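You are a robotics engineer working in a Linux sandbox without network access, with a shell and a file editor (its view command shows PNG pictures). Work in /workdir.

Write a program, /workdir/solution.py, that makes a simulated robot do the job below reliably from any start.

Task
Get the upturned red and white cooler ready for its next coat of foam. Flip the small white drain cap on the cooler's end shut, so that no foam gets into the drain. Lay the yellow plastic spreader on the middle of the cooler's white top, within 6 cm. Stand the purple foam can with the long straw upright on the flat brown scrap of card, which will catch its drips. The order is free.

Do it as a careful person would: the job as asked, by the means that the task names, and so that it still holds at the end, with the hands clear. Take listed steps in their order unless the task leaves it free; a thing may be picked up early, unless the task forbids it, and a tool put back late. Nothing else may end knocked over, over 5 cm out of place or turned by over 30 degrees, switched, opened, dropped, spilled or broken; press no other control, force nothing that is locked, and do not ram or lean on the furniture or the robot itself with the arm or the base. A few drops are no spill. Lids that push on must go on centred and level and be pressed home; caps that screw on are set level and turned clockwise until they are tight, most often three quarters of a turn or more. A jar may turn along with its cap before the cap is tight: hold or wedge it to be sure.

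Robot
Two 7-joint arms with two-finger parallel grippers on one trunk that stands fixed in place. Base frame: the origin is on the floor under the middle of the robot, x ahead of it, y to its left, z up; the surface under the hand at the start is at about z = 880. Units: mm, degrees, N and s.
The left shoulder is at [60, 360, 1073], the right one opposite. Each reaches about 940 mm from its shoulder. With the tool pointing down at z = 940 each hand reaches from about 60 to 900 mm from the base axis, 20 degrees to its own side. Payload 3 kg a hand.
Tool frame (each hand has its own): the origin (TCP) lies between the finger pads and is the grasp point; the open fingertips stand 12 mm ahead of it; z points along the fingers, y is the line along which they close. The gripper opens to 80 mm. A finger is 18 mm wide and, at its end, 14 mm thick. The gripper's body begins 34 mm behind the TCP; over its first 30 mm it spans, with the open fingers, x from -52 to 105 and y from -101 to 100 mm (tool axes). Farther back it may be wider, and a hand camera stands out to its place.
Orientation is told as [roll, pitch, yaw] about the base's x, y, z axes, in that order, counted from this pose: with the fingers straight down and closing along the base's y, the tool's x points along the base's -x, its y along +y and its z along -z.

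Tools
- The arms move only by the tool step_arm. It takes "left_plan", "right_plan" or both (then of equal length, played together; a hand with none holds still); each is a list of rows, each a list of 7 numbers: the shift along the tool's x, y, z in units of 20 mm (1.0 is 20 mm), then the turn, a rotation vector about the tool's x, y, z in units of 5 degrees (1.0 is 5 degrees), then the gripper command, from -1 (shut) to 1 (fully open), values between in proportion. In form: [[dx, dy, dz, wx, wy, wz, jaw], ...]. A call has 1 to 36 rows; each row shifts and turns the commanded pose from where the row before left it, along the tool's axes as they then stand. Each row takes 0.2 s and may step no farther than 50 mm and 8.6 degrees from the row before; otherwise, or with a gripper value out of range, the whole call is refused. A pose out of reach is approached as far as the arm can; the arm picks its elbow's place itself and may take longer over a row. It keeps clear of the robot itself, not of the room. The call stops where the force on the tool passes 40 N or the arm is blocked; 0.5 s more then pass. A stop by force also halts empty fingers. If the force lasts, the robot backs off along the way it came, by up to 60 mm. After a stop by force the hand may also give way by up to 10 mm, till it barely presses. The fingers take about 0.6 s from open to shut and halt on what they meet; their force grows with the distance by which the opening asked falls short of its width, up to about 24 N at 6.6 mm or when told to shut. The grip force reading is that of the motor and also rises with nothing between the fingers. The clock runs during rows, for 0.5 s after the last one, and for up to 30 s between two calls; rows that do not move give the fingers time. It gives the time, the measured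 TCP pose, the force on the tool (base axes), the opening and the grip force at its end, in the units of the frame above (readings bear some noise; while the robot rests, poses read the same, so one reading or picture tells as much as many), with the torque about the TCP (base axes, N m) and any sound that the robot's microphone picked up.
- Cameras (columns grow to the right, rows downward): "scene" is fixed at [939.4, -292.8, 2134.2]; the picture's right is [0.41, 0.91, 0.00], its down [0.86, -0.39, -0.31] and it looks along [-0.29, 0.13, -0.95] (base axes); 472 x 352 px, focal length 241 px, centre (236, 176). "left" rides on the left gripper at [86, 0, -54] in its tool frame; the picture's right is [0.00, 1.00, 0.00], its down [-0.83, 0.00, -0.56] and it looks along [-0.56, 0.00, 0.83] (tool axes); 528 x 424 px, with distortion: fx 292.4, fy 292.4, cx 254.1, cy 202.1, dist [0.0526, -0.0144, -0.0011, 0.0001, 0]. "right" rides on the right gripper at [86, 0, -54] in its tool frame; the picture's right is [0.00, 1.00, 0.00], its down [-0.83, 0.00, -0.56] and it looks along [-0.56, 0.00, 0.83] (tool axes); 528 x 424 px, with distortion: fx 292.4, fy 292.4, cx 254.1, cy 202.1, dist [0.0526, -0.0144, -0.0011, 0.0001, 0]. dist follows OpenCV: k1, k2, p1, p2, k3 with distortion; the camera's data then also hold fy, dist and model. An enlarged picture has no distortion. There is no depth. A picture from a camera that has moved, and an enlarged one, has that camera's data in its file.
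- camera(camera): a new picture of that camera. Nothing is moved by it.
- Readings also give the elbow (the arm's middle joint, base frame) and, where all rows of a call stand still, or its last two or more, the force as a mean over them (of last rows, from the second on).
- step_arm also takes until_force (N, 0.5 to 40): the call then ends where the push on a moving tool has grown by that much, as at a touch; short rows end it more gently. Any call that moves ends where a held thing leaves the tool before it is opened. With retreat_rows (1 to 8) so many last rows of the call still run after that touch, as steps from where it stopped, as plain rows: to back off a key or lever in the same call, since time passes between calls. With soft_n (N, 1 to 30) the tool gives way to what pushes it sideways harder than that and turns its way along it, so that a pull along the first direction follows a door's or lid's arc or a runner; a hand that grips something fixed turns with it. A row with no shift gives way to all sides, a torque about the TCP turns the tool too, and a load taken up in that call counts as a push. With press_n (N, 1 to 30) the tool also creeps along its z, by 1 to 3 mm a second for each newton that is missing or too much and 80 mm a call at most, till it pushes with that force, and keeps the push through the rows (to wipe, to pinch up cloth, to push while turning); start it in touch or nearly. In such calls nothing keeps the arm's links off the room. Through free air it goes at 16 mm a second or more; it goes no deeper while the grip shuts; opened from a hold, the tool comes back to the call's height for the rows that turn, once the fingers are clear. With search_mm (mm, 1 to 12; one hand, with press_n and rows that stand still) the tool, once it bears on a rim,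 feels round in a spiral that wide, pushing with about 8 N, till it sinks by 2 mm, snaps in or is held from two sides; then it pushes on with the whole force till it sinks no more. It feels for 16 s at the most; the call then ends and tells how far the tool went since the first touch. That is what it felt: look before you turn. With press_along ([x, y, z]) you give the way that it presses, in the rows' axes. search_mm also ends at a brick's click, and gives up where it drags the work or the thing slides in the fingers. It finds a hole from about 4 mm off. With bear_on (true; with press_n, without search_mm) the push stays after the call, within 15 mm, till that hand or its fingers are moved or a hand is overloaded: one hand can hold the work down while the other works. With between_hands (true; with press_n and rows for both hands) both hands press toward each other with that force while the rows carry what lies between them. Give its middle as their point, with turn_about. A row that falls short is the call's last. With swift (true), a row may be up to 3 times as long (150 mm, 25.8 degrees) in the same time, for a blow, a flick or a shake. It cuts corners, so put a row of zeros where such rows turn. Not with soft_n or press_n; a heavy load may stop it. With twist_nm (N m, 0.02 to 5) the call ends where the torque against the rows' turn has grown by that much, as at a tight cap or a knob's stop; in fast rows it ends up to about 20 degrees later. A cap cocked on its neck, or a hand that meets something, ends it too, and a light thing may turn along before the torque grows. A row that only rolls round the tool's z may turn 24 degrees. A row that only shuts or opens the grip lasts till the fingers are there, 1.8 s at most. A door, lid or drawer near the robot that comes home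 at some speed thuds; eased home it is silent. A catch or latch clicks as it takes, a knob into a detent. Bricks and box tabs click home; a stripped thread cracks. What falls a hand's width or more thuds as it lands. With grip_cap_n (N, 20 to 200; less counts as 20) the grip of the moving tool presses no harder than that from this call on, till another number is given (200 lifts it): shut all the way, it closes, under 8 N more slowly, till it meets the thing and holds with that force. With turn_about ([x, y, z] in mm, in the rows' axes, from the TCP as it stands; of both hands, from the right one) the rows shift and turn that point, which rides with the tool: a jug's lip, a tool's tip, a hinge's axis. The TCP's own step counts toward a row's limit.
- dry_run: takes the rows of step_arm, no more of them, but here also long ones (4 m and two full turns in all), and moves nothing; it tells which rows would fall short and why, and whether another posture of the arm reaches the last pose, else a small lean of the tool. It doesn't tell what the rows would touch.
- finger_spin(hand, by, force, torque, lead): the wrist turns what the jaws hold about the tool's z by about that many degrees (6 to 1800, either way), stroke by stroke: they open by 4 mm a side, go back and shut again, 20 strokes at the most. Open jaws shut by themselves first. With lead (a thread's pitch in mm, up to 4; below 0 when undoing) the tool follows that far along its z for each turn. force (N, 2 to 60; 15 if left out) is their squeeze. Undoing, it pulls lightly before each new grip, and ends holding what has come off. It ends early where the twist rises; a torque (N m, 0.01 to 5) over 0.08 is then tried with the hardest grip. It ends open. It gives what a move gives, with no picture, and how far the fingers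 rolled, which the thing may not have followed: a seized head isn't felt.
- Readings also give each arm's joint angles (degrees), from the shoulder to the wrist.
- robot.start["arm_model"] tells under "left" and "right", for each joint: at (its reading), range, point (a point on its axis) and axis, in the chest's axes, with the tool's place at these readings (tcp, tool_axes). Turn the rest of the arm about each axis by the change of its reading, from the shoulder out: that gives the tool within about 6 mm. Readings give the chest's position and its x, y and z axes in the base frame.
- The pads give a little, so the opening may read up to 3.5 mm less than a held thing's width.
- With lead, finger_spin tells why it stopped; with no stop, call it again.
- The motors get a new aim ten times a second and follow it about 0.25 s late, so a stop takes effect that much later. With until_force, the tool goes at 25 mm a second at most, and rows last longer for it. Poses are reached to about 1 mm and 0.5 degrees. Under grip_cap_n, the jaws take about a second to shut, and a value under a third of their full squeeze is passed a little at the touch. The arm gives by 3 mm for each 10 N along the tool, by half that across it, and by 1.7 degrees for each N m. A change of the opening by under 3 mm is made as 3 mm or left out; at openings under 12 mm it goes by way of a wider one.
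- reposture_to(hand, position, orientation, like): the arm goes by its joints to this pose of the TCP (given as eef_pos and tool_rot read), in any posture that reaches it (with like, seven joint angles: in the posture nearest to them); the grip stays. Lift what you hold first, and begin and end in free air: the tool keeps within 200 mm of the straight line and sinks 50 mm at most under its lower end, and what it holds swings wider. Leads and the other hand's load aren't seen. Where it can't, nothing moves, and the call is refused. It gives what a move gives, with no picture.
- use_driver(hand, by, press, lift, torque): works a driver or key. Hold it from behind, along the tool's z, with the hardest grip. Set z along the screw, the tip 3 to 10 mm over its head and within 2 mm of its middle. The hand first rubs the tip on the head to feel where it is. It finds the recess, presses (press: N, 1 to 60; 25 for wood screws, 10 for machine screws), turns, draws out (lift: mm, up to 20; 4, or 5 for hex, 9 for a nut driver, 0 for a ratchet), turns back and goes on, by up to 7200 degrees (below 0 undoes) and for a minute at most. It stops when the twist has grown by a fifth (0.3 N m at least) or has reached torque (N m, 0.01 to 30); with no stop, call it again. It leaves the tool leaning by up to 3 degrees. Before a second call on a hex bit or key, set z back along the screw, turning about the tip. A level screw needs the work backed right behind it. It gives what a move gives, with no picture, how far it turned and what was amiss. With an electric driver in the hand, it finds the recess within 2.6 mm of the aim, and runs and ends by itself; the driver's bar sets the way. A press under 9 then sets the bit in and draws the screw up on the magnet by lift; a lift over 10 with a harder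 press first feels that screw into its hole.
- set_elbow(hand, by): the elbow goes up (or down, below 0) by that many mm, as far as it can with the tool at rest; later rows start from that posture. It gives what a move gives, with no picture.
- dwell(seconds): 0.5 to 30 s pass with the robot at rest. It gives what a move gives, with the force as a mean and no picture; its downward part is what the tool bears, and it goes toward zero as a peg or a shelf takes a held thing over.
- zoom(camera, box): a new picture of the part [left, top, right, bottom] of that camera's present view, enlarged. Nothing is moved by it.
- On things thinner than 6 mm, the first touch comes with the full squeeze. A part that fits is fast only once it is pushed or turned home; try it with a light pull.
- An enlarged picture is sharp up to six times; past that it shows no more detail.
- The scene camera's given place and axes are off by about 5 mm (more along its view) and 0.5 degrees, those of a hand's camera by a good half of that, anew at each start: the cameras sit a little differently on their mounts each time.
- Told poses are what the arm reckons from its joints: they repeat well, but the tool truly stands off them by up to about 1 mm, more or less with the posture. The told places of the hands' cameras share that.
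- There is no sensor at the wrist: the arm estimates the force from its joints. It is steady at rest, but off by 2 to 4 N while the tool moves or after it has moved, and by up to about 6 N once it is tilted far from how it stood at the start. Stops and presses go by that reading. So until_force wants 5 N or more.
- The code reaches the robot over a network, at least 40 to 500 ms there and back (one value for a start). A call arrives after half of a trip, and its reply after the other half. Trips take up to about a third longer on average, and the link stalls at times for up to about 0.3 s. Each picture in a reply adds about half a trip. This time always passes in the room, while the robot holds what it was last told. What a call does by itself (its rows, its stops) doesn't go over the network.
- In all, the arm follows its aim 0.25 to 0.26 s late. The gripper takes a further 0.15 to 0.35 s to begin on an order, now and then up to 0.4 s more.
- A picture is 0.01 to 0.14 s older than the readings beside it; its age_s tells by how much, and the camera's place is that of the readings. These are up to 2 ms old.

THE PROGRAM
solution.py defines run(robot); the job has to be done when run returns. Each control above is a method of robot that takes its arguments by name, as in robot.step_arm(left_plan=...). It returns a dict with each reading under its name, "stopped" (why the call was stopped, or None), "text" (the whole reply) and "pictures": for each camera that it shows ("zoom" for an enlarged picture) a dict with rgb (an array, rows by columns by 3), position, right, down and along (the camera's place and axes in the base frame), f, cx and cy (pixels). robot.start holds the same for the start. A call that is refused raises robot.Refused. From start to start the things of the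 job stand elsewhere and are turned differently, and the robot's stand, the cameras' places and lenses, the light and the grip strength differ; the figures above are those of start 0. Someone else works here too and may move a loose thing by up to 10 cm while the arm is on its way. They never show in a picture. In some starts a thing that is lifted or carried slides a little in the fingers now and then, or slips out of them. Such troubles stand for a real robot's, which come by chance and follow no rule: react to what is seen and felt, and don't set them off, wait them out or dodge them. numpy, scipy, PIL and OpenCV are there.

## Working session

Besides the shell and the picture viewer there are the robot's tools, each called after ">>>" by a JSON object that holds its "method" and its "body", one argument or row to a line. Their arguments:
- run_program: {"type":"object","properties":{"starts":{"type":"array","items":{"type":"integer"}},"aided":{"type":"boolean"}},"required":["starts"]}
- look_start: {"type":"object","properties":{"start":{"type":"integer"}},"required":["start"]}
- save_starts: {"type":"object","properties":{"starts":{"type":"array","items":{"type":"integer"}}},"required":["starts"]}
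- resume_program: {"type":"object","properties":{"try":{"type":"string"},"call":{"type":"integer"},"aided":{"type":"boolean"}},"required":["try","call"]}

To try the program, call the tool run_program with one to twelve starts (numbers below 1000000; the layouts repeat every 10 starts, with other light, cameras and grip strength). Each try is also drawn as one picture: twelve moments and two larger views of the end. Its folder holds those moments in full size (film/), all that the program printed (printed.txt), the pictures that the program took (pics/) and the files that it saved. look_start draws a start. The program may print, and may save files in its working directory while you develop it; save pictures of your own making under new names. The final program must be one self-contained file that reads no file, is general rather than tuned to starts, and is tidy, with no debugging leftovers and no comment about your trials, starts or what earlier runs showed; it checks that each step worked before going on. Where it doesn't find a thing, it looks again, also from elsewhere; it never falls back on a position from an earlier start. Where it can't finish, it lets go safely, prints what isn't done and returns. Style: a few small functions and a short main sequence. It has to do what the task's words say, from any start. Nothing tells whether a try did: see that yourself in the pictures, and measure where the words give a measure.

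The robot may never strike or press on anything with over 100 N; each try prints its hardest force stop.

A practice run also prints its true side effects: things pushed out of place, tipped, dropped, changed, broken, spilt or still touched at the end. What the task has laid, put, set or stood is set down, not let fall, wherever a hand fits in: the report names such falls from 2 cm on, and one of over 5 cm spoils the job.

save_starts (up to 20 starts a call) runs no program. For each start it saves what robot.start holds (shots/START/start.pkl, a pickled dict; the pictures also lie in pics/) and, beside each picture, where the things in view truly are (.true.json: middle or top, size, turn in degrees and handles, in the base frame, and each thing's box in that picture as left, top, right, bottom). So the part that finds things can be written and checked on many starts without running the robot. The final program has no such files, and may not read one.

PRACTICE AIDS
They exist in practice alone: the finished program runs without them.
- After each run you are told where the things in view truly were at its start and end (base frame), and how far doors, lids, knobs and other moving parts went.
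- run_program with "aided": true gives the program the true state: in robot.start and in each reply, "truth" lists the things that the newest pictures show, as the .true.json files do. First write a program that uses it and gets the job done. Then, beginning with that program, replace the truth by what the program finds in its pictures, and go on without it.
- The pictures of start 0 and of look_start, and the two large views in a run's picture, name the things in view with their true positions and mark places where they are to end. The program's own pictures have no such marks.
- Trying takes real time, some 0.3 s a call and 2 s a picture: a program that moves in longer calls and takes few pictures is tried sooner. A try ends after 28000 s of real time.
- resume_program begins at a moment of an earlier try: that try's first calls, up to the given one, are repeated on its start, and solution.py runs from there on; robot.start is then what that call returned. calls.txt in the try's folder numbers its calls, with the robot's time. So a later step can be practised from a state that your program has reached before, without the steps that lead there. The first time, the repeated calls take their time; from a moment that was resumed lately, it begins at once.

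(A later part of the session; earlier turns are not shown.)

```bash
cd /workdir; ls; cat build.sh; wc -l src/*
```

```text
base.py
build.sh
dev.py
exp1.py
exp2.py
exp3.py
exp4.py
f1.txt
f2.txt
fake.py
grid.py
kin.py
lay.py
lib.py
log.txt
mont.py
pics
runs
shots
solution.py
src
start0
summ.py
t1.py
t10.py
t11.py
t12.py
t13.py
t14.py
t15.py
t16.py
t17.py
t18.py
t19.py
t2.py
t20.py
t21.py
t22.py
t23.py
t24.py
t25.py
t26.py
t27.py
t28.py
t29.py
t3.py
t4.py
t5.py
t6.py
t7.py
t8.py
t9.py
view
#!/bin/bash
# build.sh            -> clean solution.py ; build.sh debug [overrides] -> with debug layer
cd /workdir; cat src/[a-y]_*.py > solution.py
if [ "$1" = debug ]; then sed "s/@OVERRIDE@/$2/" src/z_debug.py >> solution.py; fi
python -c "import ast;ast.parse(open('/workdir/solution.py').read())"; wc -l solution.py
   19 src/a_head.py
   58 src/b_geo.py
   40 src/c_shapes.py
   84 src/d_view.py
  120 src/e_find.py
   60 src/f_room.py
   82 src/g_arm.py
   62 src/h_robot.py
  131 src/i_plan.py
   83 src/j_see.py
  221 src/k_steps.py
   80 src/z_debug.py
 1040 total
```

```bash
cd /workdir; ./build.sh; cat solution.py | sed -n 1,420p
```

```text
960 solution.py
"""Shut the cooler's drain cap, lay the spreader on the cooler, stand the foam can on the card.

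Things are found by fitting their outlines to the pictures. Moves are chosen by following many
possible hand paths with a model of the arm and taking the one with the most room.
Lengths are in mm, angles in degrees, poses are 4 x 4 matrices in the base frame.
"""
from collections import namedtuple

import cv2
import numpy as np
from scipy.spatial.transform import Rotation

TABLE = 880.0


class Trouble(Exception):
    """A step can't go on as it was planned."""


# ---------------------------------------------------------------- geometry

def shift(x=0.0, y=0.0, z=0.0):
    """Poses that only shift; the arguments may be arrays."""
    offset = np.stack(np.broadcast_arrays(x, y, z), -1)
    pose = np.tile(np.eye(4), offset.shape[:-1] + (1, 1))
    pose[..., :3, 3] = offset
    return pose


def turn(axis, angle):
    """Poses that only turn about the axis 'x', 'y' or 'z'; the angle may be an array."""
    angle = np.radians(angle)
    i, j = {"x": (1, 2), "y": (2, 0), "z": (0, 1)}[axis]
    pose = shift(np.zeros(np.shape(angle)))
    pose[..., i, i] = pose[..., j, j] = np.cos(angle)
    pose[..., j, i], pose[..., i, j] = np.sin(angle), -np.sin(angle)
    return pose


def on_table(place):
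    """Poses for rows of (x, y, yaw)."""
    place = np.asarray(place, float)
    return shift(place[..., 0], place[..., 1], TABLE) @ turn("z", place[..., 2])


def carry(pose, points):
    """Points given in a pose's frame, in the frame that the pose is given in."""
    return np.asarray(points, float) @ np.swapaxes(pose[..., :3, :3], -1, -2) + pose[..., None, :3, 3]


def twist(a, b):
    """The rotation vectors (radians, base axes) that turn poses a into poses b."""
    return Rotation.from_matrix(b[..., :3, :3] @ np.swapaxes(a[..., :3, :3], -1, -2)).as_rotvec()


def combos(*choices):
    """Every combination of the choices, one per row."""
    return np.stack(np.meshgrid(*choices, indexing="ij"), -1).reshape(-1, len(choices)).astype(float)


def rounded(half_x, half_y, radius):
    """The corners of a rounded rectangle, counter-clockwise."""
    angle = np.radians(np.linspace(0, 90, 7) + np.arange(0, 360, 90)[:, None])
    centres = np.array([(1, 1), (-1, 1), (-1, -1), (1, -1)]) * (half_x - radius, half_y - radius)
    return (centres[:, None] + radius * np.stack([np.cos(angle), np.sin(angle)], -1)).reshape(-1, 2)


def outline(corners, z, count):
    """Evenly spread points on a flat counter-clockwise polygon, and the outward normals there."""
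    ring = np.array([*corners, corners[0]], float)
    run = np.r_[0, np.cumsum(np.linalg.norm(np.diff(ring, axis=0), axis=1))]
    at = (np.arange(count) + 0.5) * run[-1] / count
    here, ahead = (np.array([np.interp(s, run, c) for c in ring.T]) for s in (at, at + 0.01))
    dx, dy = (ahead - here) / np.linalg.norm(ahead - here, axis=0)
    return np.c_[here.T, np.full(count, z)], np.c_[dy, -dx, np.zeros(count)]


# ---------------------------------------------------------------- the things, in their own frames

# Cooler: x points away from the robot, y along the cooler toward its drain end, z up from the table.
COOLER_HEIGHT = 314.0
COOLER_TOP = outline(rounded(153, 263, 20), 311, 48)
COOLER_RIM = outline(rounded(170, 287, 28), 220, 48)
COOLER_FOOT = outline(rounded(168, 285, 28), 48, 48)
COOLER_BLOCKS = np.array([(166, 280, 314, 20), (173, 289, 232, 24),      # half sizes, height, corner radius
                          (85, 316, 135, 5), (181, 210, 70, 5)], float)
# Drain: origin on the cap's leaning hinge, x into the wall, z along the hinge; the shut cap points along -y.
DRAIN = shift(-183, 257.5, 250) @ turn("y", 14)
SPOUT = turn("y", -14 - 90) @ shift(y=-13)                               # z out of the level spout
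DRAIN_PARTS = ((rounded(14, 14, 14), -21, -15, False, (90, 150)),        # plan, from z, to z, hinged, two shades
               (rounded(8.2, 8.2, 8.2), -15, -1, False, (210, 60)),
               (rounded(5.5, 5.5, 5.5), -1.1, -1, False, (250, 250)),
               (rounded(2.5, 2.3, 1) + (0, 12.3), -1.5, 3, True, (120, 230)),
               (rounded(4.5, 4, 1) - (0, 14), 2, 4, True, (100, 200)),
               (rounded(10.5, 10.5, 10.5), -0.7, 5, True, (160, 40)))
SPREADER_SIDE = np.array([(-76.5, 9), (-72, 13.5), (-60, 17.5), (-30, 15), (2, 12), (14, 15.5), (22, 29),
                          (31, 34), (76.5, 38.5)])
SPREADER = outline(np.r_[SPREADER_SIDE * (1, -1), SPREADER_SIDE[::-1]], 3, 56)
CARD = outline([(60, -40), (60, 40), (-60, 40), (-60, -40)], 2.5, 40)
CAN_RADIUS = 33.0
STRAW = np.linspace((0, 0, 250), (104, 0, 352), 9)                       # its last points are the green tip


def circle(radius, z, count=24):
    return outline(rounded(radius, radius, radius), z, count)


def finger_edges():
    """Edges of the open fingers that the hand's camera sees, in the tool frame."""
    edges = [((7, 41, 11.4), (7, 53, 11.4), (0, 0, 1)), ((7, 54.6, 10.4), (7, 55.2, -2.6), (0, 1, 0)),
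             ((7, 49.8, 10.4), (7, 50.2, -2.6), (0, 1, 0)), ((7, 42, -3.7), (7, 49, -3.7), (0, 0, -1)),
             ((-11, 41.5, -3.6), (-11, 48, -3.6), (-1, 0, 0))]
    points = np.concatenate([np.linspace(a, b, 6) for a, b, _ in edges])
    normals = np.repeat([normal for *_, normal in edges], 6, 0)
    return np.r_[points, points * (1, -1, 1)], np.r_[normals, normals * (1, -1, 1)]


# ---------------------------------------------------------------- pictures

class View:
    """A picture without distortion, as logarithmic colour ratios; hidden pixels are NaN."""

    def __init__(self, picture, mount_error=0.0):
        lens = np.array([[picture["f"], 0, picture["cx"] - 0.5],
                         [0, picture.get("fy", picture["f"]), picture["cy"] - 0.5], [0, 0, 1]])
        rgb = cv2.GaussianBlur(np.asarray(picture["rgb"], np.float32), (0, 0), 0.7)
        if "dist" in picture:
            rgb = cv2.undistort(rgb, lens, np.asarray(picture["dist"], float))
        self.eye = np.asarray(picture["position"], float) + mount_error
        self.focal = picture["f"]
        axes = np.array([picture["right"], picture["down"], picture["along"]], float)
        self.matrix = lens @ np.c_[axes, -axes @ self.eye]
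        red, green, blue = np.moveaxis(np.log(rgb + 6), -1, 0)
        self.tones = {"red": red - green, "yellow": green - blue, "light": green,
                      "green": 2 * green - red - blue, "grey": np.minimum(blue - red, -0.2),
                      "purple": np.minimum(red - green, 0.3 + blue - green)}
        self.hidden = np.zeros(green.shape, np.uint8)

    def pixels(self, poses, points):
        """Columns, rows and depths of the points for each of the poses."""
        points = np.c_[points, np.ones(len(points))].T.astype(np.float32)
        u, v, depth = np.moveaxis((self.matrix @ poses).astype(np.float32) @ points, -2, 0)
        scale = np.maximum(depth, 1e-3)
        return u / scale, v / scale, depth

    def hide(self, points):
        """Rule out the convex hull of some points, as far as they lie before the camera."""
        u, v, depth = self.pixels(np.eye(4), points)
        corners = np.c_[u, v][depth > 5]
        if len(corners) > 2:
            cv2.fillConvexPoly(self.hidden, cv2.convexHull(corners.astype(np.int32)), 1)

    def sample(self, tone, poses, points):
        u, v, depth = self.pixels(poses, points)
        image = np.where(self.hidden, np.float32("nan"), self.tones[tone])
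        u = np.where(depth > 5, np.clip(u, -9, 9999), -9).astype(np.float32)
        return cv2.remap(image, u, np.clip(v, -9, 9999), cv2.INTER_LINEAR, borderValue=float("nan"))

    def step(self, tone, poses, shape, reach, full):
        """How much higher a tone is inside an outline than outside at each of its points, from -1 to 1."""
        points, normals = shape
        inside, outside = (self.sample(tone, poses, points + side * reach * normals) for side in (-1, 1))
        return np.clip((inside - outside) / full, -1, 1)

    def edge(self, tone, poses, shape, reach, full):
        """The mean step along an outline; what is unseen counts as none."""
        return np.nan_to_num(self.step(tone, poses, shape, reach, full)).mean(-1)

    def border(self, poses, shape, reach, tones=(("red", 0.3), ("yellow", 0.3), ("light", 0.6))):
        """How much the tones differ across an outline, either way, from 0 to 1."""
        steps = [self.step(tone, poses, shape, reach, full) for tone, full in tones]
        return np.nan_to_num(np.abs(steps)).mean((0, -1))

    def share(self, tone, poses, points, low, high):
        """The share of the points at which a tone has risen from low to high."""
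        return np.nan_to_num(np.clip((self.sample(tone, poses, points) - low) / (high - low), 0, 1)).mean(-1)


def edge_field(images, faint):
    """Which way the edges in some images run, whichever side is lighter; a faint edge counts half."""
    field = sum((cv2.Sobel(image, -1, 1, 0) + 1j * cv2.Sobel(image, -1, 0, 1)) ** 2 for image in images) / 64
    field /= np.abs(field) + faint ** 2
    return np.dstack([field.real, field.imag]).astype(np.float32)


def agreed(fits):
    """One fit from those in several views, of which some may not show the thing."""
    return (np.max(fits, 0) + np.mean(fits, 0)) / 2


def search(score, centre, span, step, rounds=9):
    """The best parameters within centre +- span, and their score(parameters, scale): coarse to fine."""
    tries = combos(*(c + np.arange(-(s // d), s // d + 1) * d for c, s, d in zip(centre, span, step)))
    around = combos(*[(-1, 0, 1)] * len(step)) * step
    for scale in 0.7 ** np.arange(rounds):
        scores = np.concatenate([score(part, scale) for part in np.array_split(tries, 1 + len(tries) // 20000)])
        best = tries[np.argsort(-scores)[:max(3, int(40 * scale ** 2))]]
        tries = np.unique((best[:, None] + around * scale / 2).reshape(-1, len(step)), axis=0)
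    return best[0], scores.max()


# ---------------------------------------------------------------- finding things

def find_mount_error(view, tool):
    """How far a hand's camera sits off its told place (tool axes), from where it sees the fingers."""
    edges = finger_edges()

    def score(error, scale):
        return view.border(tool @ shift(*-error.T), edges, max(0.5, 1.5 * scale), [("light", 0.8)])
    error, fit = search(score, (0, 0, 0), (8, 8, 8), (1, 1, 1))
    return error if fit > 0.45 else np.zeros(3)


def find_cooler(views, near=None):
    """The cooler's (x, y, yaw) by its white top and red wall, and how well that fits."""
    coarse = 40 if near is None else 8

    def score(place, scale):
        poses, reach = on_table(place), max(3, coarse * scale)
        fit = np.mean([view.edge(tone, poses, shape, reach, 0.5) for view in views for tone, shape in
                       (("grey", COOLER_TOP), ("grey", COOLER_RIM), ("red", COOLER_FOOT))], 0)
        return fit if near is None else fit - 1e-4 * np.abs((place - near) * (1, 1, 5)).sum(1)
    if near is None:
        return search(score, (750, -50, 0), (400, 440, 80), (40, 40, 8), rounds=12)
    return search(score, near, (24, 24, 3), (8, 8, 1.5))


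def sketch_drain(view, drain, angle, centre):
    """A drawing of the drain with its cap at an angle, as the view would show it round a pixel."""
    image = np.zeros((161, 161), np.uint8)
    for plan, low, high, hinged, shades in DRAIN_PARTS:
        pose = drain @ turn("z", -angle * hinged) @ SPOUT
        ends = [np.c_[plan, np.full(len(plan), z)] for z in (low, high)]
        face = ends[int(carry(np.linalg.inv(pose), [view.eye])[0, 2] > high)]
        for points, shade in zip((np.concatenate(ends), face), shades):
            corners = np.transpose(view.pixels(pose, points)[:2]) - centre + 80
            cv2.fillConvexPoly(image, cv2.convexHull(np.int32(corners * 16)), shade, cv2.LINE_AA, 4)
    return cv2.GaussianBlur(np.float32(image), (0, 0), 0.7)


def find_drain(views, near):
    """The drain's pose and the cap's angle, by the drawing whose edges match best, and how well they do."""
    angles, offsets = np.arange(0, 141, 4), combos(*[np.arange(-14, 14.1, 0.5)] * 2, (-2, -1, 0, 1, 2))
    fits = np.zeros((len(angles), len(offsets)))
    for view in views:
        pixels = np.transpose(view.pixels(near, offsets)[:2])
        centre = pixels[len(pixels) // 2]
        tones = [weight * cv2.getRectSubPix(view.tones[tone], (241, 241), centre.tolist())
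                 for tone, weight in (("light", 1), ("red", 2), ("yellow", 3))]
        seen = edge_field(tones, 0.03)
        for row, angle in zip(fits, angles):
            drawn = edge_field([sketch_drain(view, near, angle, centre)], 4)
            match = cv2.matchTemplate(seen, drawn, cv2.TM_CCORR) / np.linalg.norm(drawn, axis=2).sum()
            row += cv2.remap(match, pixels[None] - centre + 40, None, cv2.INTER_LINEAR)[0] / len(views)
    angle, offset = np.unravel_index(fits.argmax(), fits.shape)
    return near @ shift(*offsets[offset]), angles[angle], fits.max()


def find_spreader(views, centre, span, height=0.0):
    """The (x, y, yaw) of the spreader lying at a height over the table, and how well it fits."""
    body = np.array([(-60, 8, 6), (-40, 0, 6), (-15, 0, 6), (10, 0, 4), (40, 22, 2), (40, -22, 2), (65, 25, 2),
                     (65, -25, 2)])

    def score(place, scale):
        poses = shift(z=height) @ on_table(place)
        return np.max([view.edge("green", poses, SPREADER, max(1.5, 10 * scale), 0.4)
                       * view.share("green", poses, body, 0.1, 0.4) * view.share("red", poses, body, -0.1, 0.0)
                       for view in views], 0)
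    return search(score, (*centre[:2], 0), (*span, 180), (14, 14, 15), rounds=11)


def find_card(views, centre, span):
    """The card's (x, y, yaw): a plain rectangle that is lighter and less red than the wood round it."""
    body = np.c_[combos((-48, -24, 0, 24, 48), (-28, 0, 28)), np.full(15, 2.5)]

    def fit(view, poses, reach):
        edges = np.minimum(view.step("light", poses, CARD, reach, 0.12), -view.step("red", poses, CARD, reach, 0.06))
        red = np.ma.masked_invalid(view.sample("red", poses, body))
        plain = np.clip(1.5 - red.std(1).filled(1) / 0.04, 0, 1) * (np.abs(red.mean(1).filled(0) - 0.29) < 0.15)
        return np.nan_to_num(np.maximum(edges, 0) - 0.3).mean(1) * plain * np.minimum(red.count(1) / 6, 1)

    def score(place, scale):
        return agreed([fit(view, on_table(place), max(3, 8 * scale)) for view in views])
    return search(score, (*centre[:2], 0), (*span, 90), (10, 10, 12), rounds=10)


def find_can(views, centre, span):
    """The standing can's (x, y) by its steel top, purple body, pale foot and flanks, and how well that fits."""
    rim, dome, arc = circle(34.5, 189.5), circle(27, 200, 12)[0], circle(CAN_RADIUS, 0)[0]
    arc = arc[arc[:, 0] > 12]
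    up = np.tile((0, 0, 1.0), (len(arc), 1))
    body = np.concatenate([arc + up * z for z in (52, 100, 140, 178)])
    flanks = np.c_[np.zeros(16), combos((-1, 1), np.linspace(15, 180, 8))]

    def fit(view, place, reach):
        toward = view.eye[:2] - place
        poses = on_table(np.c_[place, np.degrees(np.arctan2(toward[:, 1], toward[:, 0]))])
        sine = CAN_RADIUS / max(60, np.linalg.norm(view.eye[:2] - centre[:2]))
        sides = flanks * (0, CAN_RADIUS / np.sqrt(1 - sine ** 2), 1), flanks * (0, 1, 0)
        parts = (-view.edge("red", poses, rim, reach, 0.2),
                 view.edge("red", poses, (arc + up * 187, up), 1.5 * reach, 0.25),
                 view.edge("red", poses, (arc + up * 43, -up), 2 * reach, 0.2),
                 1.5 * view.border(poses, sides, reach), view.share("purple", poses, body, 0.15, 0.4))
        return np.mean(np.sqrt(np.maximum(parts, 0)), 0) ** 2 * view.share("red", poses, dome, 0.3, 0.2)

    def score(place, scale):
        return agreed([fit(view, place, max(2, 8 * scale)) for view in views])
    return search(score, centre[:2], span, (10, 10), rounds=11)


def find_straw(views, can):
    """The yaw toward which the can's straw leans, by its green tip, and how well that fits."""
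    yaws = np.arange(-180.0, 180.0)
    poses = shift(*can[:2], TABLE) @ turn("z", yaws)
    tip = np.linspace(STRAW[-3], STRAW[-1], 5)[1:]
    fits = np.sum([view.share("green", poses, tip, 0.3, 0.6) * (1 - view.share("red", poses, tip, -0.1, 0.1))
                   for view in views], 0)
    fits = np.mean([np.roll(fits, k) for k in range(-2, 3)], 0)
    return yaws[fits.argmax()], fits.max()


# ---------------------------------------------------------------- room to move

def block_gap(points, half_x, half_y, height, radius):
    """Distance from points to an upright block with rounded corners that stands on the origin."""
    x, y = np.abs(points[..., 0]) - half_x + radius, np.abs(points[..., 1]) - half_y + radius
    side = np.hypot(np.maximum(x, 0), np.maximum(y, 0)) + np.minimum(np.maximum(x, y), 0) - radius
    over = points[..., 2] - height
    return np.hypot(np.maximum(side, 0), np.maximum(over, 0)) + np.minimum(np.maximum(side, over), 0)


def ball_gap(balls, others):
    """Least distance between two sets of balls (x, y, z, radius), for each row of the first."""
    a, b = balls[..., :3], others[..., :3]
    square = (a * a).sum(-1)[..., None] + (b * b).sum(-1)[..., None, :] - 2 * a @ np.swapaxes(b, -1, -2)
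    return (np.sqrt(np.maximum(square, 0)) - balls[..., 3:] - others[..., None, :, 3]).min((-1, -2))


def placed(pose, balls):
    """Balls given in a pose's frame, in the frame that the pose is given in."""
    centres = carry(pose, balls[..., :3])
    return np.concatenate([centres, np.broadcast_to(balls[..., 3:], centres.shape[:-1] + (1,))], -1)


CAN_BODY = np.array([(0, 0, z, CAN_RADIUS) for z in np.linspace(33, 185, 7)])
CAN_HEAD = np.r_[[(-28, 0, 225, 11), (0, 0, 230, 16), (18, 0, 235, 11)], np.c_[STRAW, np.full(9, 9)]]
CAN = np.r_[CAN_BODY, CAN_HEAD]
SPOUT_BALLS = np.array([(8, -14, 0, 14)], float)
CAP_BALLS = np.array([(-3, -14, 0, 12), (-3, -28, 0, 7)], float)
MAST = np.array([(-167, 0, z, 70) for z in range(800, 1900, 70)], float)


class Room:
    """What is known of the things' places, as (x, y, yaw); None for what hasn't been found."""

    def __init__(self):
        self.cooler = self.drain = self.spreader = self.can = self.card = None
        self.cap_angle, self.spreader_height = 132.0, 0.0

    def cooler_gap(self, balls):
        local = carry(np.linalg.inv(on_table(self.cooler)), balls[..., :3])
        return np.min([(block_gap(local, *block) - balls[..., 3]).min(-1) for block in COOLER_BLOCKS], 0)

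    def clutter_gap(self, balls):
        """Room to the parts of the table where tall things may stand: all of it till the can is found."""
        x, y, z, radius = np.moveaxis(balls, -1, 0)
        gap = np.maximum(self.cooler[0] - 400 - x, z - TABLE - 340)
        if self.can is not None:
            gap = np.maximum(gap, np.minimum(y - self.cooler[1] + 420, max(self.can[1], self.cooler[1] + 400) + 300 - y))
        return (gap - radius).min(-1)

    def fixtures(self, drain=True, can=CAN):
        """Balls round the mast, the drain and the given parts of the can."""
        balls = [MAST]
        if drain:
            balls += [placed(self.drain, SPOUT_BALLS), placed(self.drain @ turn("z", -self.cap_angle), CAP_BALLS)]
        if self.can is not None:
            balls.append(placed(on_table(self.can), can))
        return np.concatenate(balls)


# ---------------------------------------------------------------- the arms

DOWN = turn("y", 180)                                  # the tool pointing down, camera toward the robot
CAMERA = shift(86, 0, -54) @ turn("y", -34.3)          # a hand's camera in the tool frame; it looks along z
HAND = np.array([(0, y, z, 20) for y in range(-81, 82, 27) for z in (-56, -82)]
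                + [(x, y, z, 8) for x in (-12, 12) for y in (-93, 93) for z in (-44, -95)]
                + [(-34, 0, -52, 18), (-34, 0, -70, 18), (-46, 0, -40, 6), (88, 0, -58, 22), (55, 0, -80, 18),
                   (0, 70, -122, 28), (0, 0, -135, 48), (0, 0, -190, 50), (0, 0, -245, 54)], float)


def finger_balls(width):
    return np.array([(0, side * (width / 2 + y), z, r) for side in (-1, 1)
                     for y, z, r in ((7, 3, 9), (10, -12, 11), (15, -28, 12))])


def between(start, goal, step, degrees):
    """Poses along the straight ways from start to goal, the last being the goal."""
    spin, way = twist(start, goal), goal[..., :3, 3] - start[..., :3, 3]
    count = np.maximum(np.linalg.norm(way, axis=-1) / step, np.degrees(np.linalg.norm(spin, axis=-1)) / degrees)
    count = max(1, int(np.ceil(np.max(count))))
    for part in np.arange(1, count + 1) / count:
        pose = start.copy()
        pose[..., :3, :3] = Rotation.from_rotvec(spin * part).as_matrix() @ start[..., :3, :3]
        pose[..., :3, 3] += way * part
        yield pose


class ArmModel:
    """Kinematics of one arm, for many rows of joint angles at once."""

    def __init__(self, start, side):
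        model, chest = start["arm_model"][side], np.eye(4)
        chest[:3, :3], chest[:3, 3] = np.transpose(start["chest axes"]), start["chest position"]
        self.at, (self.low, self.high) = np.array(model["at"]), np.transpose(model["range"])
        self.points, self.axes = carry(chest, model["point"]), np.array(model["axis"]) @ chest[:3, :3].T
        self.axes /= np.linalg.norm(self.axes, axis=1, keepdims=True)
        self.tool = chest @ shift(*model["tcp"])
        self.tool[:3, :3] = chest[:3, :3] @ Rotation.from_matrix(np.transpose(model["tool_axes"])).as_matrix()
        self.shoulder = self.points[0]
```

```bash
cd /workdir; cat solution.py | sed -n 420,700p
```

```text
        self.shoulder = self.points[0]
        self.column = np.array([(*self.shoulder - (0, 0, z), 90) for z in (0, 100, 200, 300)])

    def frames(self, joints):
        """The tool's pose, and a point and the axis of each joint."""
        pose, points, axes = shift(np.zeros(len(joints))), [], []
        for point, axis, angle in zip(self.points, self.axes, np.radians(joints - self.at).T):
            points.append(pose[:, :3, :3] @ point + pose[:, :3, 3])
            axes.append(pose[:, :3, :3] @ axis)
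            cross, angle = np.cross(np.eye(3), axis), angle[:, None, None]
            pose[:, :3, :3] = pose[:, :3, :3] @ (np.eye(3) + np.sin(angle) * cross + (1 - np.cos(angle)) * cross @ cross)
            pose[:, :3, 3] = points[-1] - pose[:, :3, :3] @ point
        return pose @ self.tool, np.stack(points, 1), np.stack(axes, 1)

    def solve(self, goal, joints, rounds):
        """Joint angles that reach the goals with the least motion, and by how many mm they miss."""
        for _ in range(rounds):
            tool, points, axes = self.frames(joints)
            error = np.c_[(goal[:, :3, 3] - tool[:, :3, 3]) / 300, twist(tool, goal)]
            size = np.linalg.norm(error, axis=1, keepdims=True)
            effect = np.concatenate([np.cross(axes, tool[:, None, :3, 3] - points) / 300, axes], 2)
            pull = np.linalg.solve(np.swapaxes(effect, 1, 2) @ effect + 1e-3 * np.eye(6),
                                   (error / np.maximum(1, 2 * size))[..., None])
            joints = np.clip(joints + np.degrees(effect @ pull)[..., 0], self.low, self.high)
        return joints, 300 * size[:, 0]

    def slack(self, joints):
        """Degrees left to the nearest joint limit or to the stretched arm."""
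        return np.minimum(np.minimum(joints - self.low, self.high - joints).min(1), joints[:, 3] - 33)

    def balls(self, joints, width):
        """Balls round the upper arm (4), the forearm (8), the hand, and last the fingers (6)."""
        tool, points, axes = self.frames(joints)
        shoulder, elbow, wrist = points[:, 1], points[:, 3], points[:, 4]
        back, bulge = axes[:, 4] * np.sign(self.axes[4] @ (self.points[3] - self.points[4])), -axes[:, 5]
        links = [(shoulder + 60 * axes[:, 1], 70), (shoulder - 60 * axes[:, 1], 70),
                 (0.6 * shoulder + 0.4 * points[:, 2], 65), (0.25 * shoulder + 0.75 * points[:, 2], 65),
                 (elbow + 60 * axes[:, 3], 62), (elbow - 60 * axes[:, 3], 62), (wrist + 320 * back, 62),
                 (wrist + 230 * back, 60), (wrist + 150 * back + 75 * bulge, 40),
                 (wrist + 75 * back + 85 * bulge, 42), (wrist + 75 * bulge, 56), (wrist, 56)]
        links = np.stack([np.c_[centre, np.full(len(centre), radius)] for centre, radius in links], 1)
        return np.concatenate([links, placed(tool, np.r_[HAND, finger_balls(width)])], 1)


class Arm(ArmModel):
    """One arm of the robot: its readings, its moves and its camera."""

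    def __init__(self, robot, side):
        super().__init__(robot.start, side)
        self.robot, self.side, self.jaw, self.parked = robot, side, 1.0, False
        self.read(robot.start)
        self.mount = find_mount_error(View(robot.start["pictures"][side]), self.pose)

    def read(self, reply):
        roll, pitch, yaw = reply[self.side + "_tool_rot"]
        self.pose = shift(*reply[self.side + "_eef_pos"]) @ turn("z", yaw) @ turn("y", pitch) @ turn("x", roll) @ DOWN
        self.joints, self.width = np.array(reply[self.side + "_joint angles"]), reply[self.side + "_width"]
        self.reply = reply

    def view(self, picture=None):
        """The camera's present view, with the fingers ruled out."""
        if picture is None:
            picture = self.robot.camera(camera=self.side)["pictures"][self.side]
        view = View(picture, self.pose[:3, :3] @ self.mount)
        for side in (-1, 1):
            for inner, outer, tip in ((-4, 20, 14), (5, 32, -3)):
                across = side * (self.width / 2 + np.array((inner, outer)))
                view.hide(carry(self.pose, combos((-12, 12), across, (-34, tip))))
        return view

    def send(self, rows, **options):
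        rows = np.c_[rows, np.full(len(rows), self.jaw)]
        self.read(self.robot.step_arm(**{self.side + "_plan": rows.tolist()}, **options))

    def grip(self, opening):
        self.jaw = opening / 40 - 1
        self.send(np.zeros((4, 6)))

    def move(self, *goals, step=35, **options):
        """Go straight from goal to goal; only a touch that until_force asks for may end that early."""
        poses = [self.pose]
        for goal in goals:
            poses += between(poses[-1], goal, step, max(1, step / 5))
        steps = np.linalg.inv(poses[:-1]) @ poses[1:]
        rows = np.c_[steps[:, :3, 3] / 20, np.degrees(twist(np.eye(4), steps)) / 5]
        for first in range(0, len(rows), 36):
            self.send(rows[first:first + 36], **options)
            stopped, aim = self.reply["stopped"], poses[min(first + 36, len(rows))]
            if stopped and "until_force" in options and "left the tool" not in stopped:
                return
            if stopped or np.linalg.norm((aim - self.pose)[:3, 3]) > 12:
                raise Trouble(f"the {self.side} arm didn't get there ({stopped or 'out of reach'})")

    def travel(self, joints):
        """Go to these joint angles along the straight way in joint space."""
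        self.parked = False
        count = int(np.abs(joints - self.joints).max() // 50) + 1
        for via in np.linspace(self.joints, joints, count + 1)[1:]:
            pose = self.frames(via[None])[0][0]
            angles = Rotation.from_matrix((pose @ DOWN)[:3, :3]).as_euler("xyz", degrees=True)
            self.read(self.robot.reposture_to(hand=self.side, position=pose[:3, 3].tolist(),
                                              orientation=angles.tolist(), like=via.tolist()))
            if self.reply["stopped"]:
                raise Trouble(f"the {self.side} arm was stopped")


# ---------------------------------------------------------------- choosing moves

# A straight piece of a route: the hand's poses at its end (one for each choice of the route's options),
# the balls to keep clear of, the fingers' opening, balls round what they hold (tool frame),
# and whether the fingers are meant to come down on a top.
Leg = namedtuple("Leg", "poses avoid width load lands", defaults=(80, None, False))


def aimed(target, azimuth, elevation, distance, roll=0.0):
    """Hand poses whose camera looks at the target along an azimuth, down at an elevation."""
    return (shift(*target) @ turn("z", azimuth) @ turn("y", 90 + elevation) @ shift(z=-distance)
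            @ turn("z", roll) @ np.linalg.inv(CAMERA))


class Job(Room):
    """The robot in the room: it chooses an arm and a posture for a route, and takes pictures."""

    def __init__(self, robot):
        super().__init__()
        self.robot, self.arms = robot, [Arm(robot, "right"), Arm(robot, "left")]
        self.random = np.random.default_rng(0)

    def other(self, arm):
        return self.arms[arm is self.arms[0]]

    def spare(self, arm, joints, leg, rows):
        """The room that rows of joint angles leave to the things, to the robot itself and to its limits."""
        balls, other = arm.balls(joints, leg.width), self.other(arm)
        balls[:, -6:, 2] += 30 * leg.lands
        robot = np.r_[other.balls(other.joints[None], 80)[0], other.column]
        heights = balls[..., 2] - balls[..., 3] - TABLE
        gaps = [self.cooler_gap(balls) - 5, ball_gap(balls, leg.avoid) - 5, self.clutter_gap(balls[:, 4:]),
                heights[:, 4:12].min(1) - 65, heights[:, 12:].min(1) - 8, 2 * (arm.slack(joints) - 3),
                ball_gap(balls, robot) - 25, ball_gap(balls[:, 10:], arm.column) - 10,
                ball_gap(balls[:, 10:], balls[:, :3]) - 10]
        if leg.load is not None:
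            load = placed(arm.frames(joints)[0], leg.load[rows])
            gaps += [self.cooler_gap(load), ball_gap(load, np.r_[leg.avoid, robot]), ball_gap(load, balls[:, :12])]
        return np.min(gaps, 0)

    def follow(self, arm, joints, legs, room, floor, stride):
        """The room at the tightest place along the legs from rows of joint angles on.

        A row is given up once its room is down to the floor. No joint may move by over stride in a step.
        """
        joints, room, poses = joints.copy(), room.copy(), arm.frames(joints)[0]
        for leg in legs:
            rows = np.flatnonzero(room > floor)
            for pose in between(poses[rows], leg.poses[rows], 35, 10) if len(rows) else ():
                live = rows[room[rows] > floor]
                if len(live):
                    after, miss = arm.solve(pose[room[rows] > floor], joints[live], 3)
                    ease = np.minimum(40 - 10 * miss, 3 * (stride - np.abs(after - joints[live]).max(1)))
                    room[live] = np.min([room[live], self.spare(arm, after, leg, live), ease], 0)
                    joints[live] = after
            poses = leg.poses
        return room

    def rate(self, arm, legs, seeds, floor):
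        """Joint angles for the first pose of each route, and the room on the way there and along it."""
        joints, miss = arm.solve(legs[0].poses, seeds, 20)
        ease = np.min([arm.slack(joints) - 12, 150 - joints[:, 3], 62 - np.abs(joints[:, 1])], 0)
        room = np.min([self.spare(arm, joints, legs[0], None) - 10, 3 * ease, 30 - 30 * (miss // 1)], 0)
        room = self.follow(arm, joints, legs[1:], room, floor, 20)
        for part in np.arange(1, 12) / 12:
            live = np.flatnonzero(room > floor)
            if len(live):
                via = arm.joints + part * (joints[live] - arm.joints)
                room[live] = np.minimum(room[live], self.spare(arm, via, legs[0], live) + 5 - 80 * part * (1 - part))
        return joints, room

    def best(self, arm, route, ideal, spread, count):
        """The options within ideal +- spread and the first joint angles that give a route the most room."""
        ideal, spread = np.array(ideal, float), np.array(spread, float)
        offs = self.random.uniform(-1, 1, (count, len(ideal)))
        seeds = self.random.uniform(arm.low, arm.high, (count, 7)) * (0.5, 0.4, 0.5, 0.8, 0.7, 0.8, 0.7)
        seeds[::3] = arm.joints + self.random.normal(0, 15, seeds[::3].shape)
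        for floor in (-40, -25, -10, 0):
            joints, room = self.rate(arm, route(ideal + spread * offs), seeds, floor)
            worth = room + 2 * np.minimum(room, 8) - 4 * (offs ** 2).sum(1) - 0.05 * np.abs(joints - arm.joints).max(1)
            order = np.argsort(-np.where(room > floor, worth, -np.inf))[:min(16, (room > floor).sum())]
            if not len(order):
                return None
            plan, picks = (ideal + spread * offs[order[:1]], joints[order[0]]), np.resize(order, 160)
            jitter = self.random.normal(size=(160, 7 + len(ideal))) * (np.arange(160) >= len(order))[:, None]
            offs, seeds = np.clip(offs[picks] + 0.15 * jitter[:, 7:], -1, 1), joints[picks] + 10 * jitter[:, :7]
        return plan

    def check(self, arm, legs):
        if self.follow(arm, arm.joints[None], legs, np.ones(1), 0, 40)[0] <= 0:
            raise Trouble("the way isn't free")

    def enter(self, arm, route, ideal, spread, count):
        """Take the arm to the first pose of a route that it can follow; gives the options, or None."""
        plan = self.best(arm, route, ideal, spread, count)
        if plan is None:
            return None
        try:
            arm.travel(plan[1])
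            self.check(arm, route(plan[0]))
        except (Trouble, self.robot.Refused):
            return None
        return plan[0]

    def park(self, arm):
        """Take an arm out to its own side, from where its camera watches the table."""
        side = np.sign(arm.shoulder[1])

        def route(options):
            return [Leg(aimed((self.cooler[0] - 280, 280 * side, TABLE + 80), *options.T), self.fixtures())]
        for count in (300, 1000, 1000):
            if not arm.parked:
                arm.parked = self.enter(arm, route, (-65 * side, 42, 650, 0), (15, 6, 60, 60), count) is not None

    def begin(self, route, ideal, spread):
        """Take whichever arm can follow the route to its first pose, the other being out of the way."""
        for which, count in ((0, 500), (0, 1500), (1, 1000), (1, 2000), (0, 3000)):
            arm = self.arms[which]
            self.park(self.other(arm))
            options = self.enter(arm, route, ideal, spread, count)
            if options is not None:
                return arm, options
        raise Trouble("neither arm has room for it")

    def look_at(self, target, ideal, spread):
        """Aim a hand's camera at the target from about this azimuth, elevation and distance."""
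        def route(options):
            return [Leg(aimed(target, *options.T), self.fixtures())]
        return self.begin(route, (*ideal, 0), (*spread, 180))[0]


# ---------------------------------------------------------------- looking

def table_views(job, arms):
    """Fresh views for flat things on the table, with what the cooler and the can hide ruled out."""
    views = [arm.view() for arm in arms]
    for view in views:
        view.hide(carry(on_table(job.cooler), np.r_[COOLER_TOP[0], COOLER_RIM[0], COOLER_FOOT[0]]))
        view.hide(carry(on_table(job.can), np.r_[circle(CAN_RADIUS + 2, 0)[0], circle(CAN_RADIUS + 2, 205)[0]]))
    return views


def work_area(job):
    """The centre and the half sizes of the table within reach."""
    return np.array((job.cooler[0] - 180, 50)), (230, 640)


def see_cooler(job):
    """Find the cooler, drawing the hands back for a wider view if need be."""
    pictures = job.robot.start["pictures"]
    views = [View(pictures["scene"])] + [arm.view(pictures[arm.side]) for arm in job.arms]
    for _ in range(4):
        place, fit = find_cooler(views)
        if fit > 0.08:
            job.cooler = find_cooler(views[1:], place)[0]
            job.drain = on_table(job.cooler) @ DRAIN
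            return
        for arm in job.arms:
            arm.move(shift(x=-30, z=30) @ arm.pose)
        views = [View(job.robot.camera(camera="scene")["pictures"]["scene"])] + [arm.view() for arm in job.arms]
    raise Trouble("the cooler wasn't found")


def seek(job, spot, name, likely):
    """Look at a likely place, from various sides, and in between all over the table, till spot(job) finds its thing."""
    x = job.cooler[0] - 280
    for attempt, target in enumerate((likely, likely, (x, 370), (x, -270), likely, (x, 50), job.cooler, (x, 560))):
        height = COOLER_HEIGHT if job.cooler_gap(np.array([(*target[:2], TABLE, 0)])) < 0 else 60
        azimuth = job.random.uniform(-30, 70) if attempt else 30
        job.look_at((*target[:2], TABLE + height), (azimuth, 45, 480), (25, 8, 70))
        if spot(job):
            return
    raise Trouble(f"the {name} wasn't found")
```

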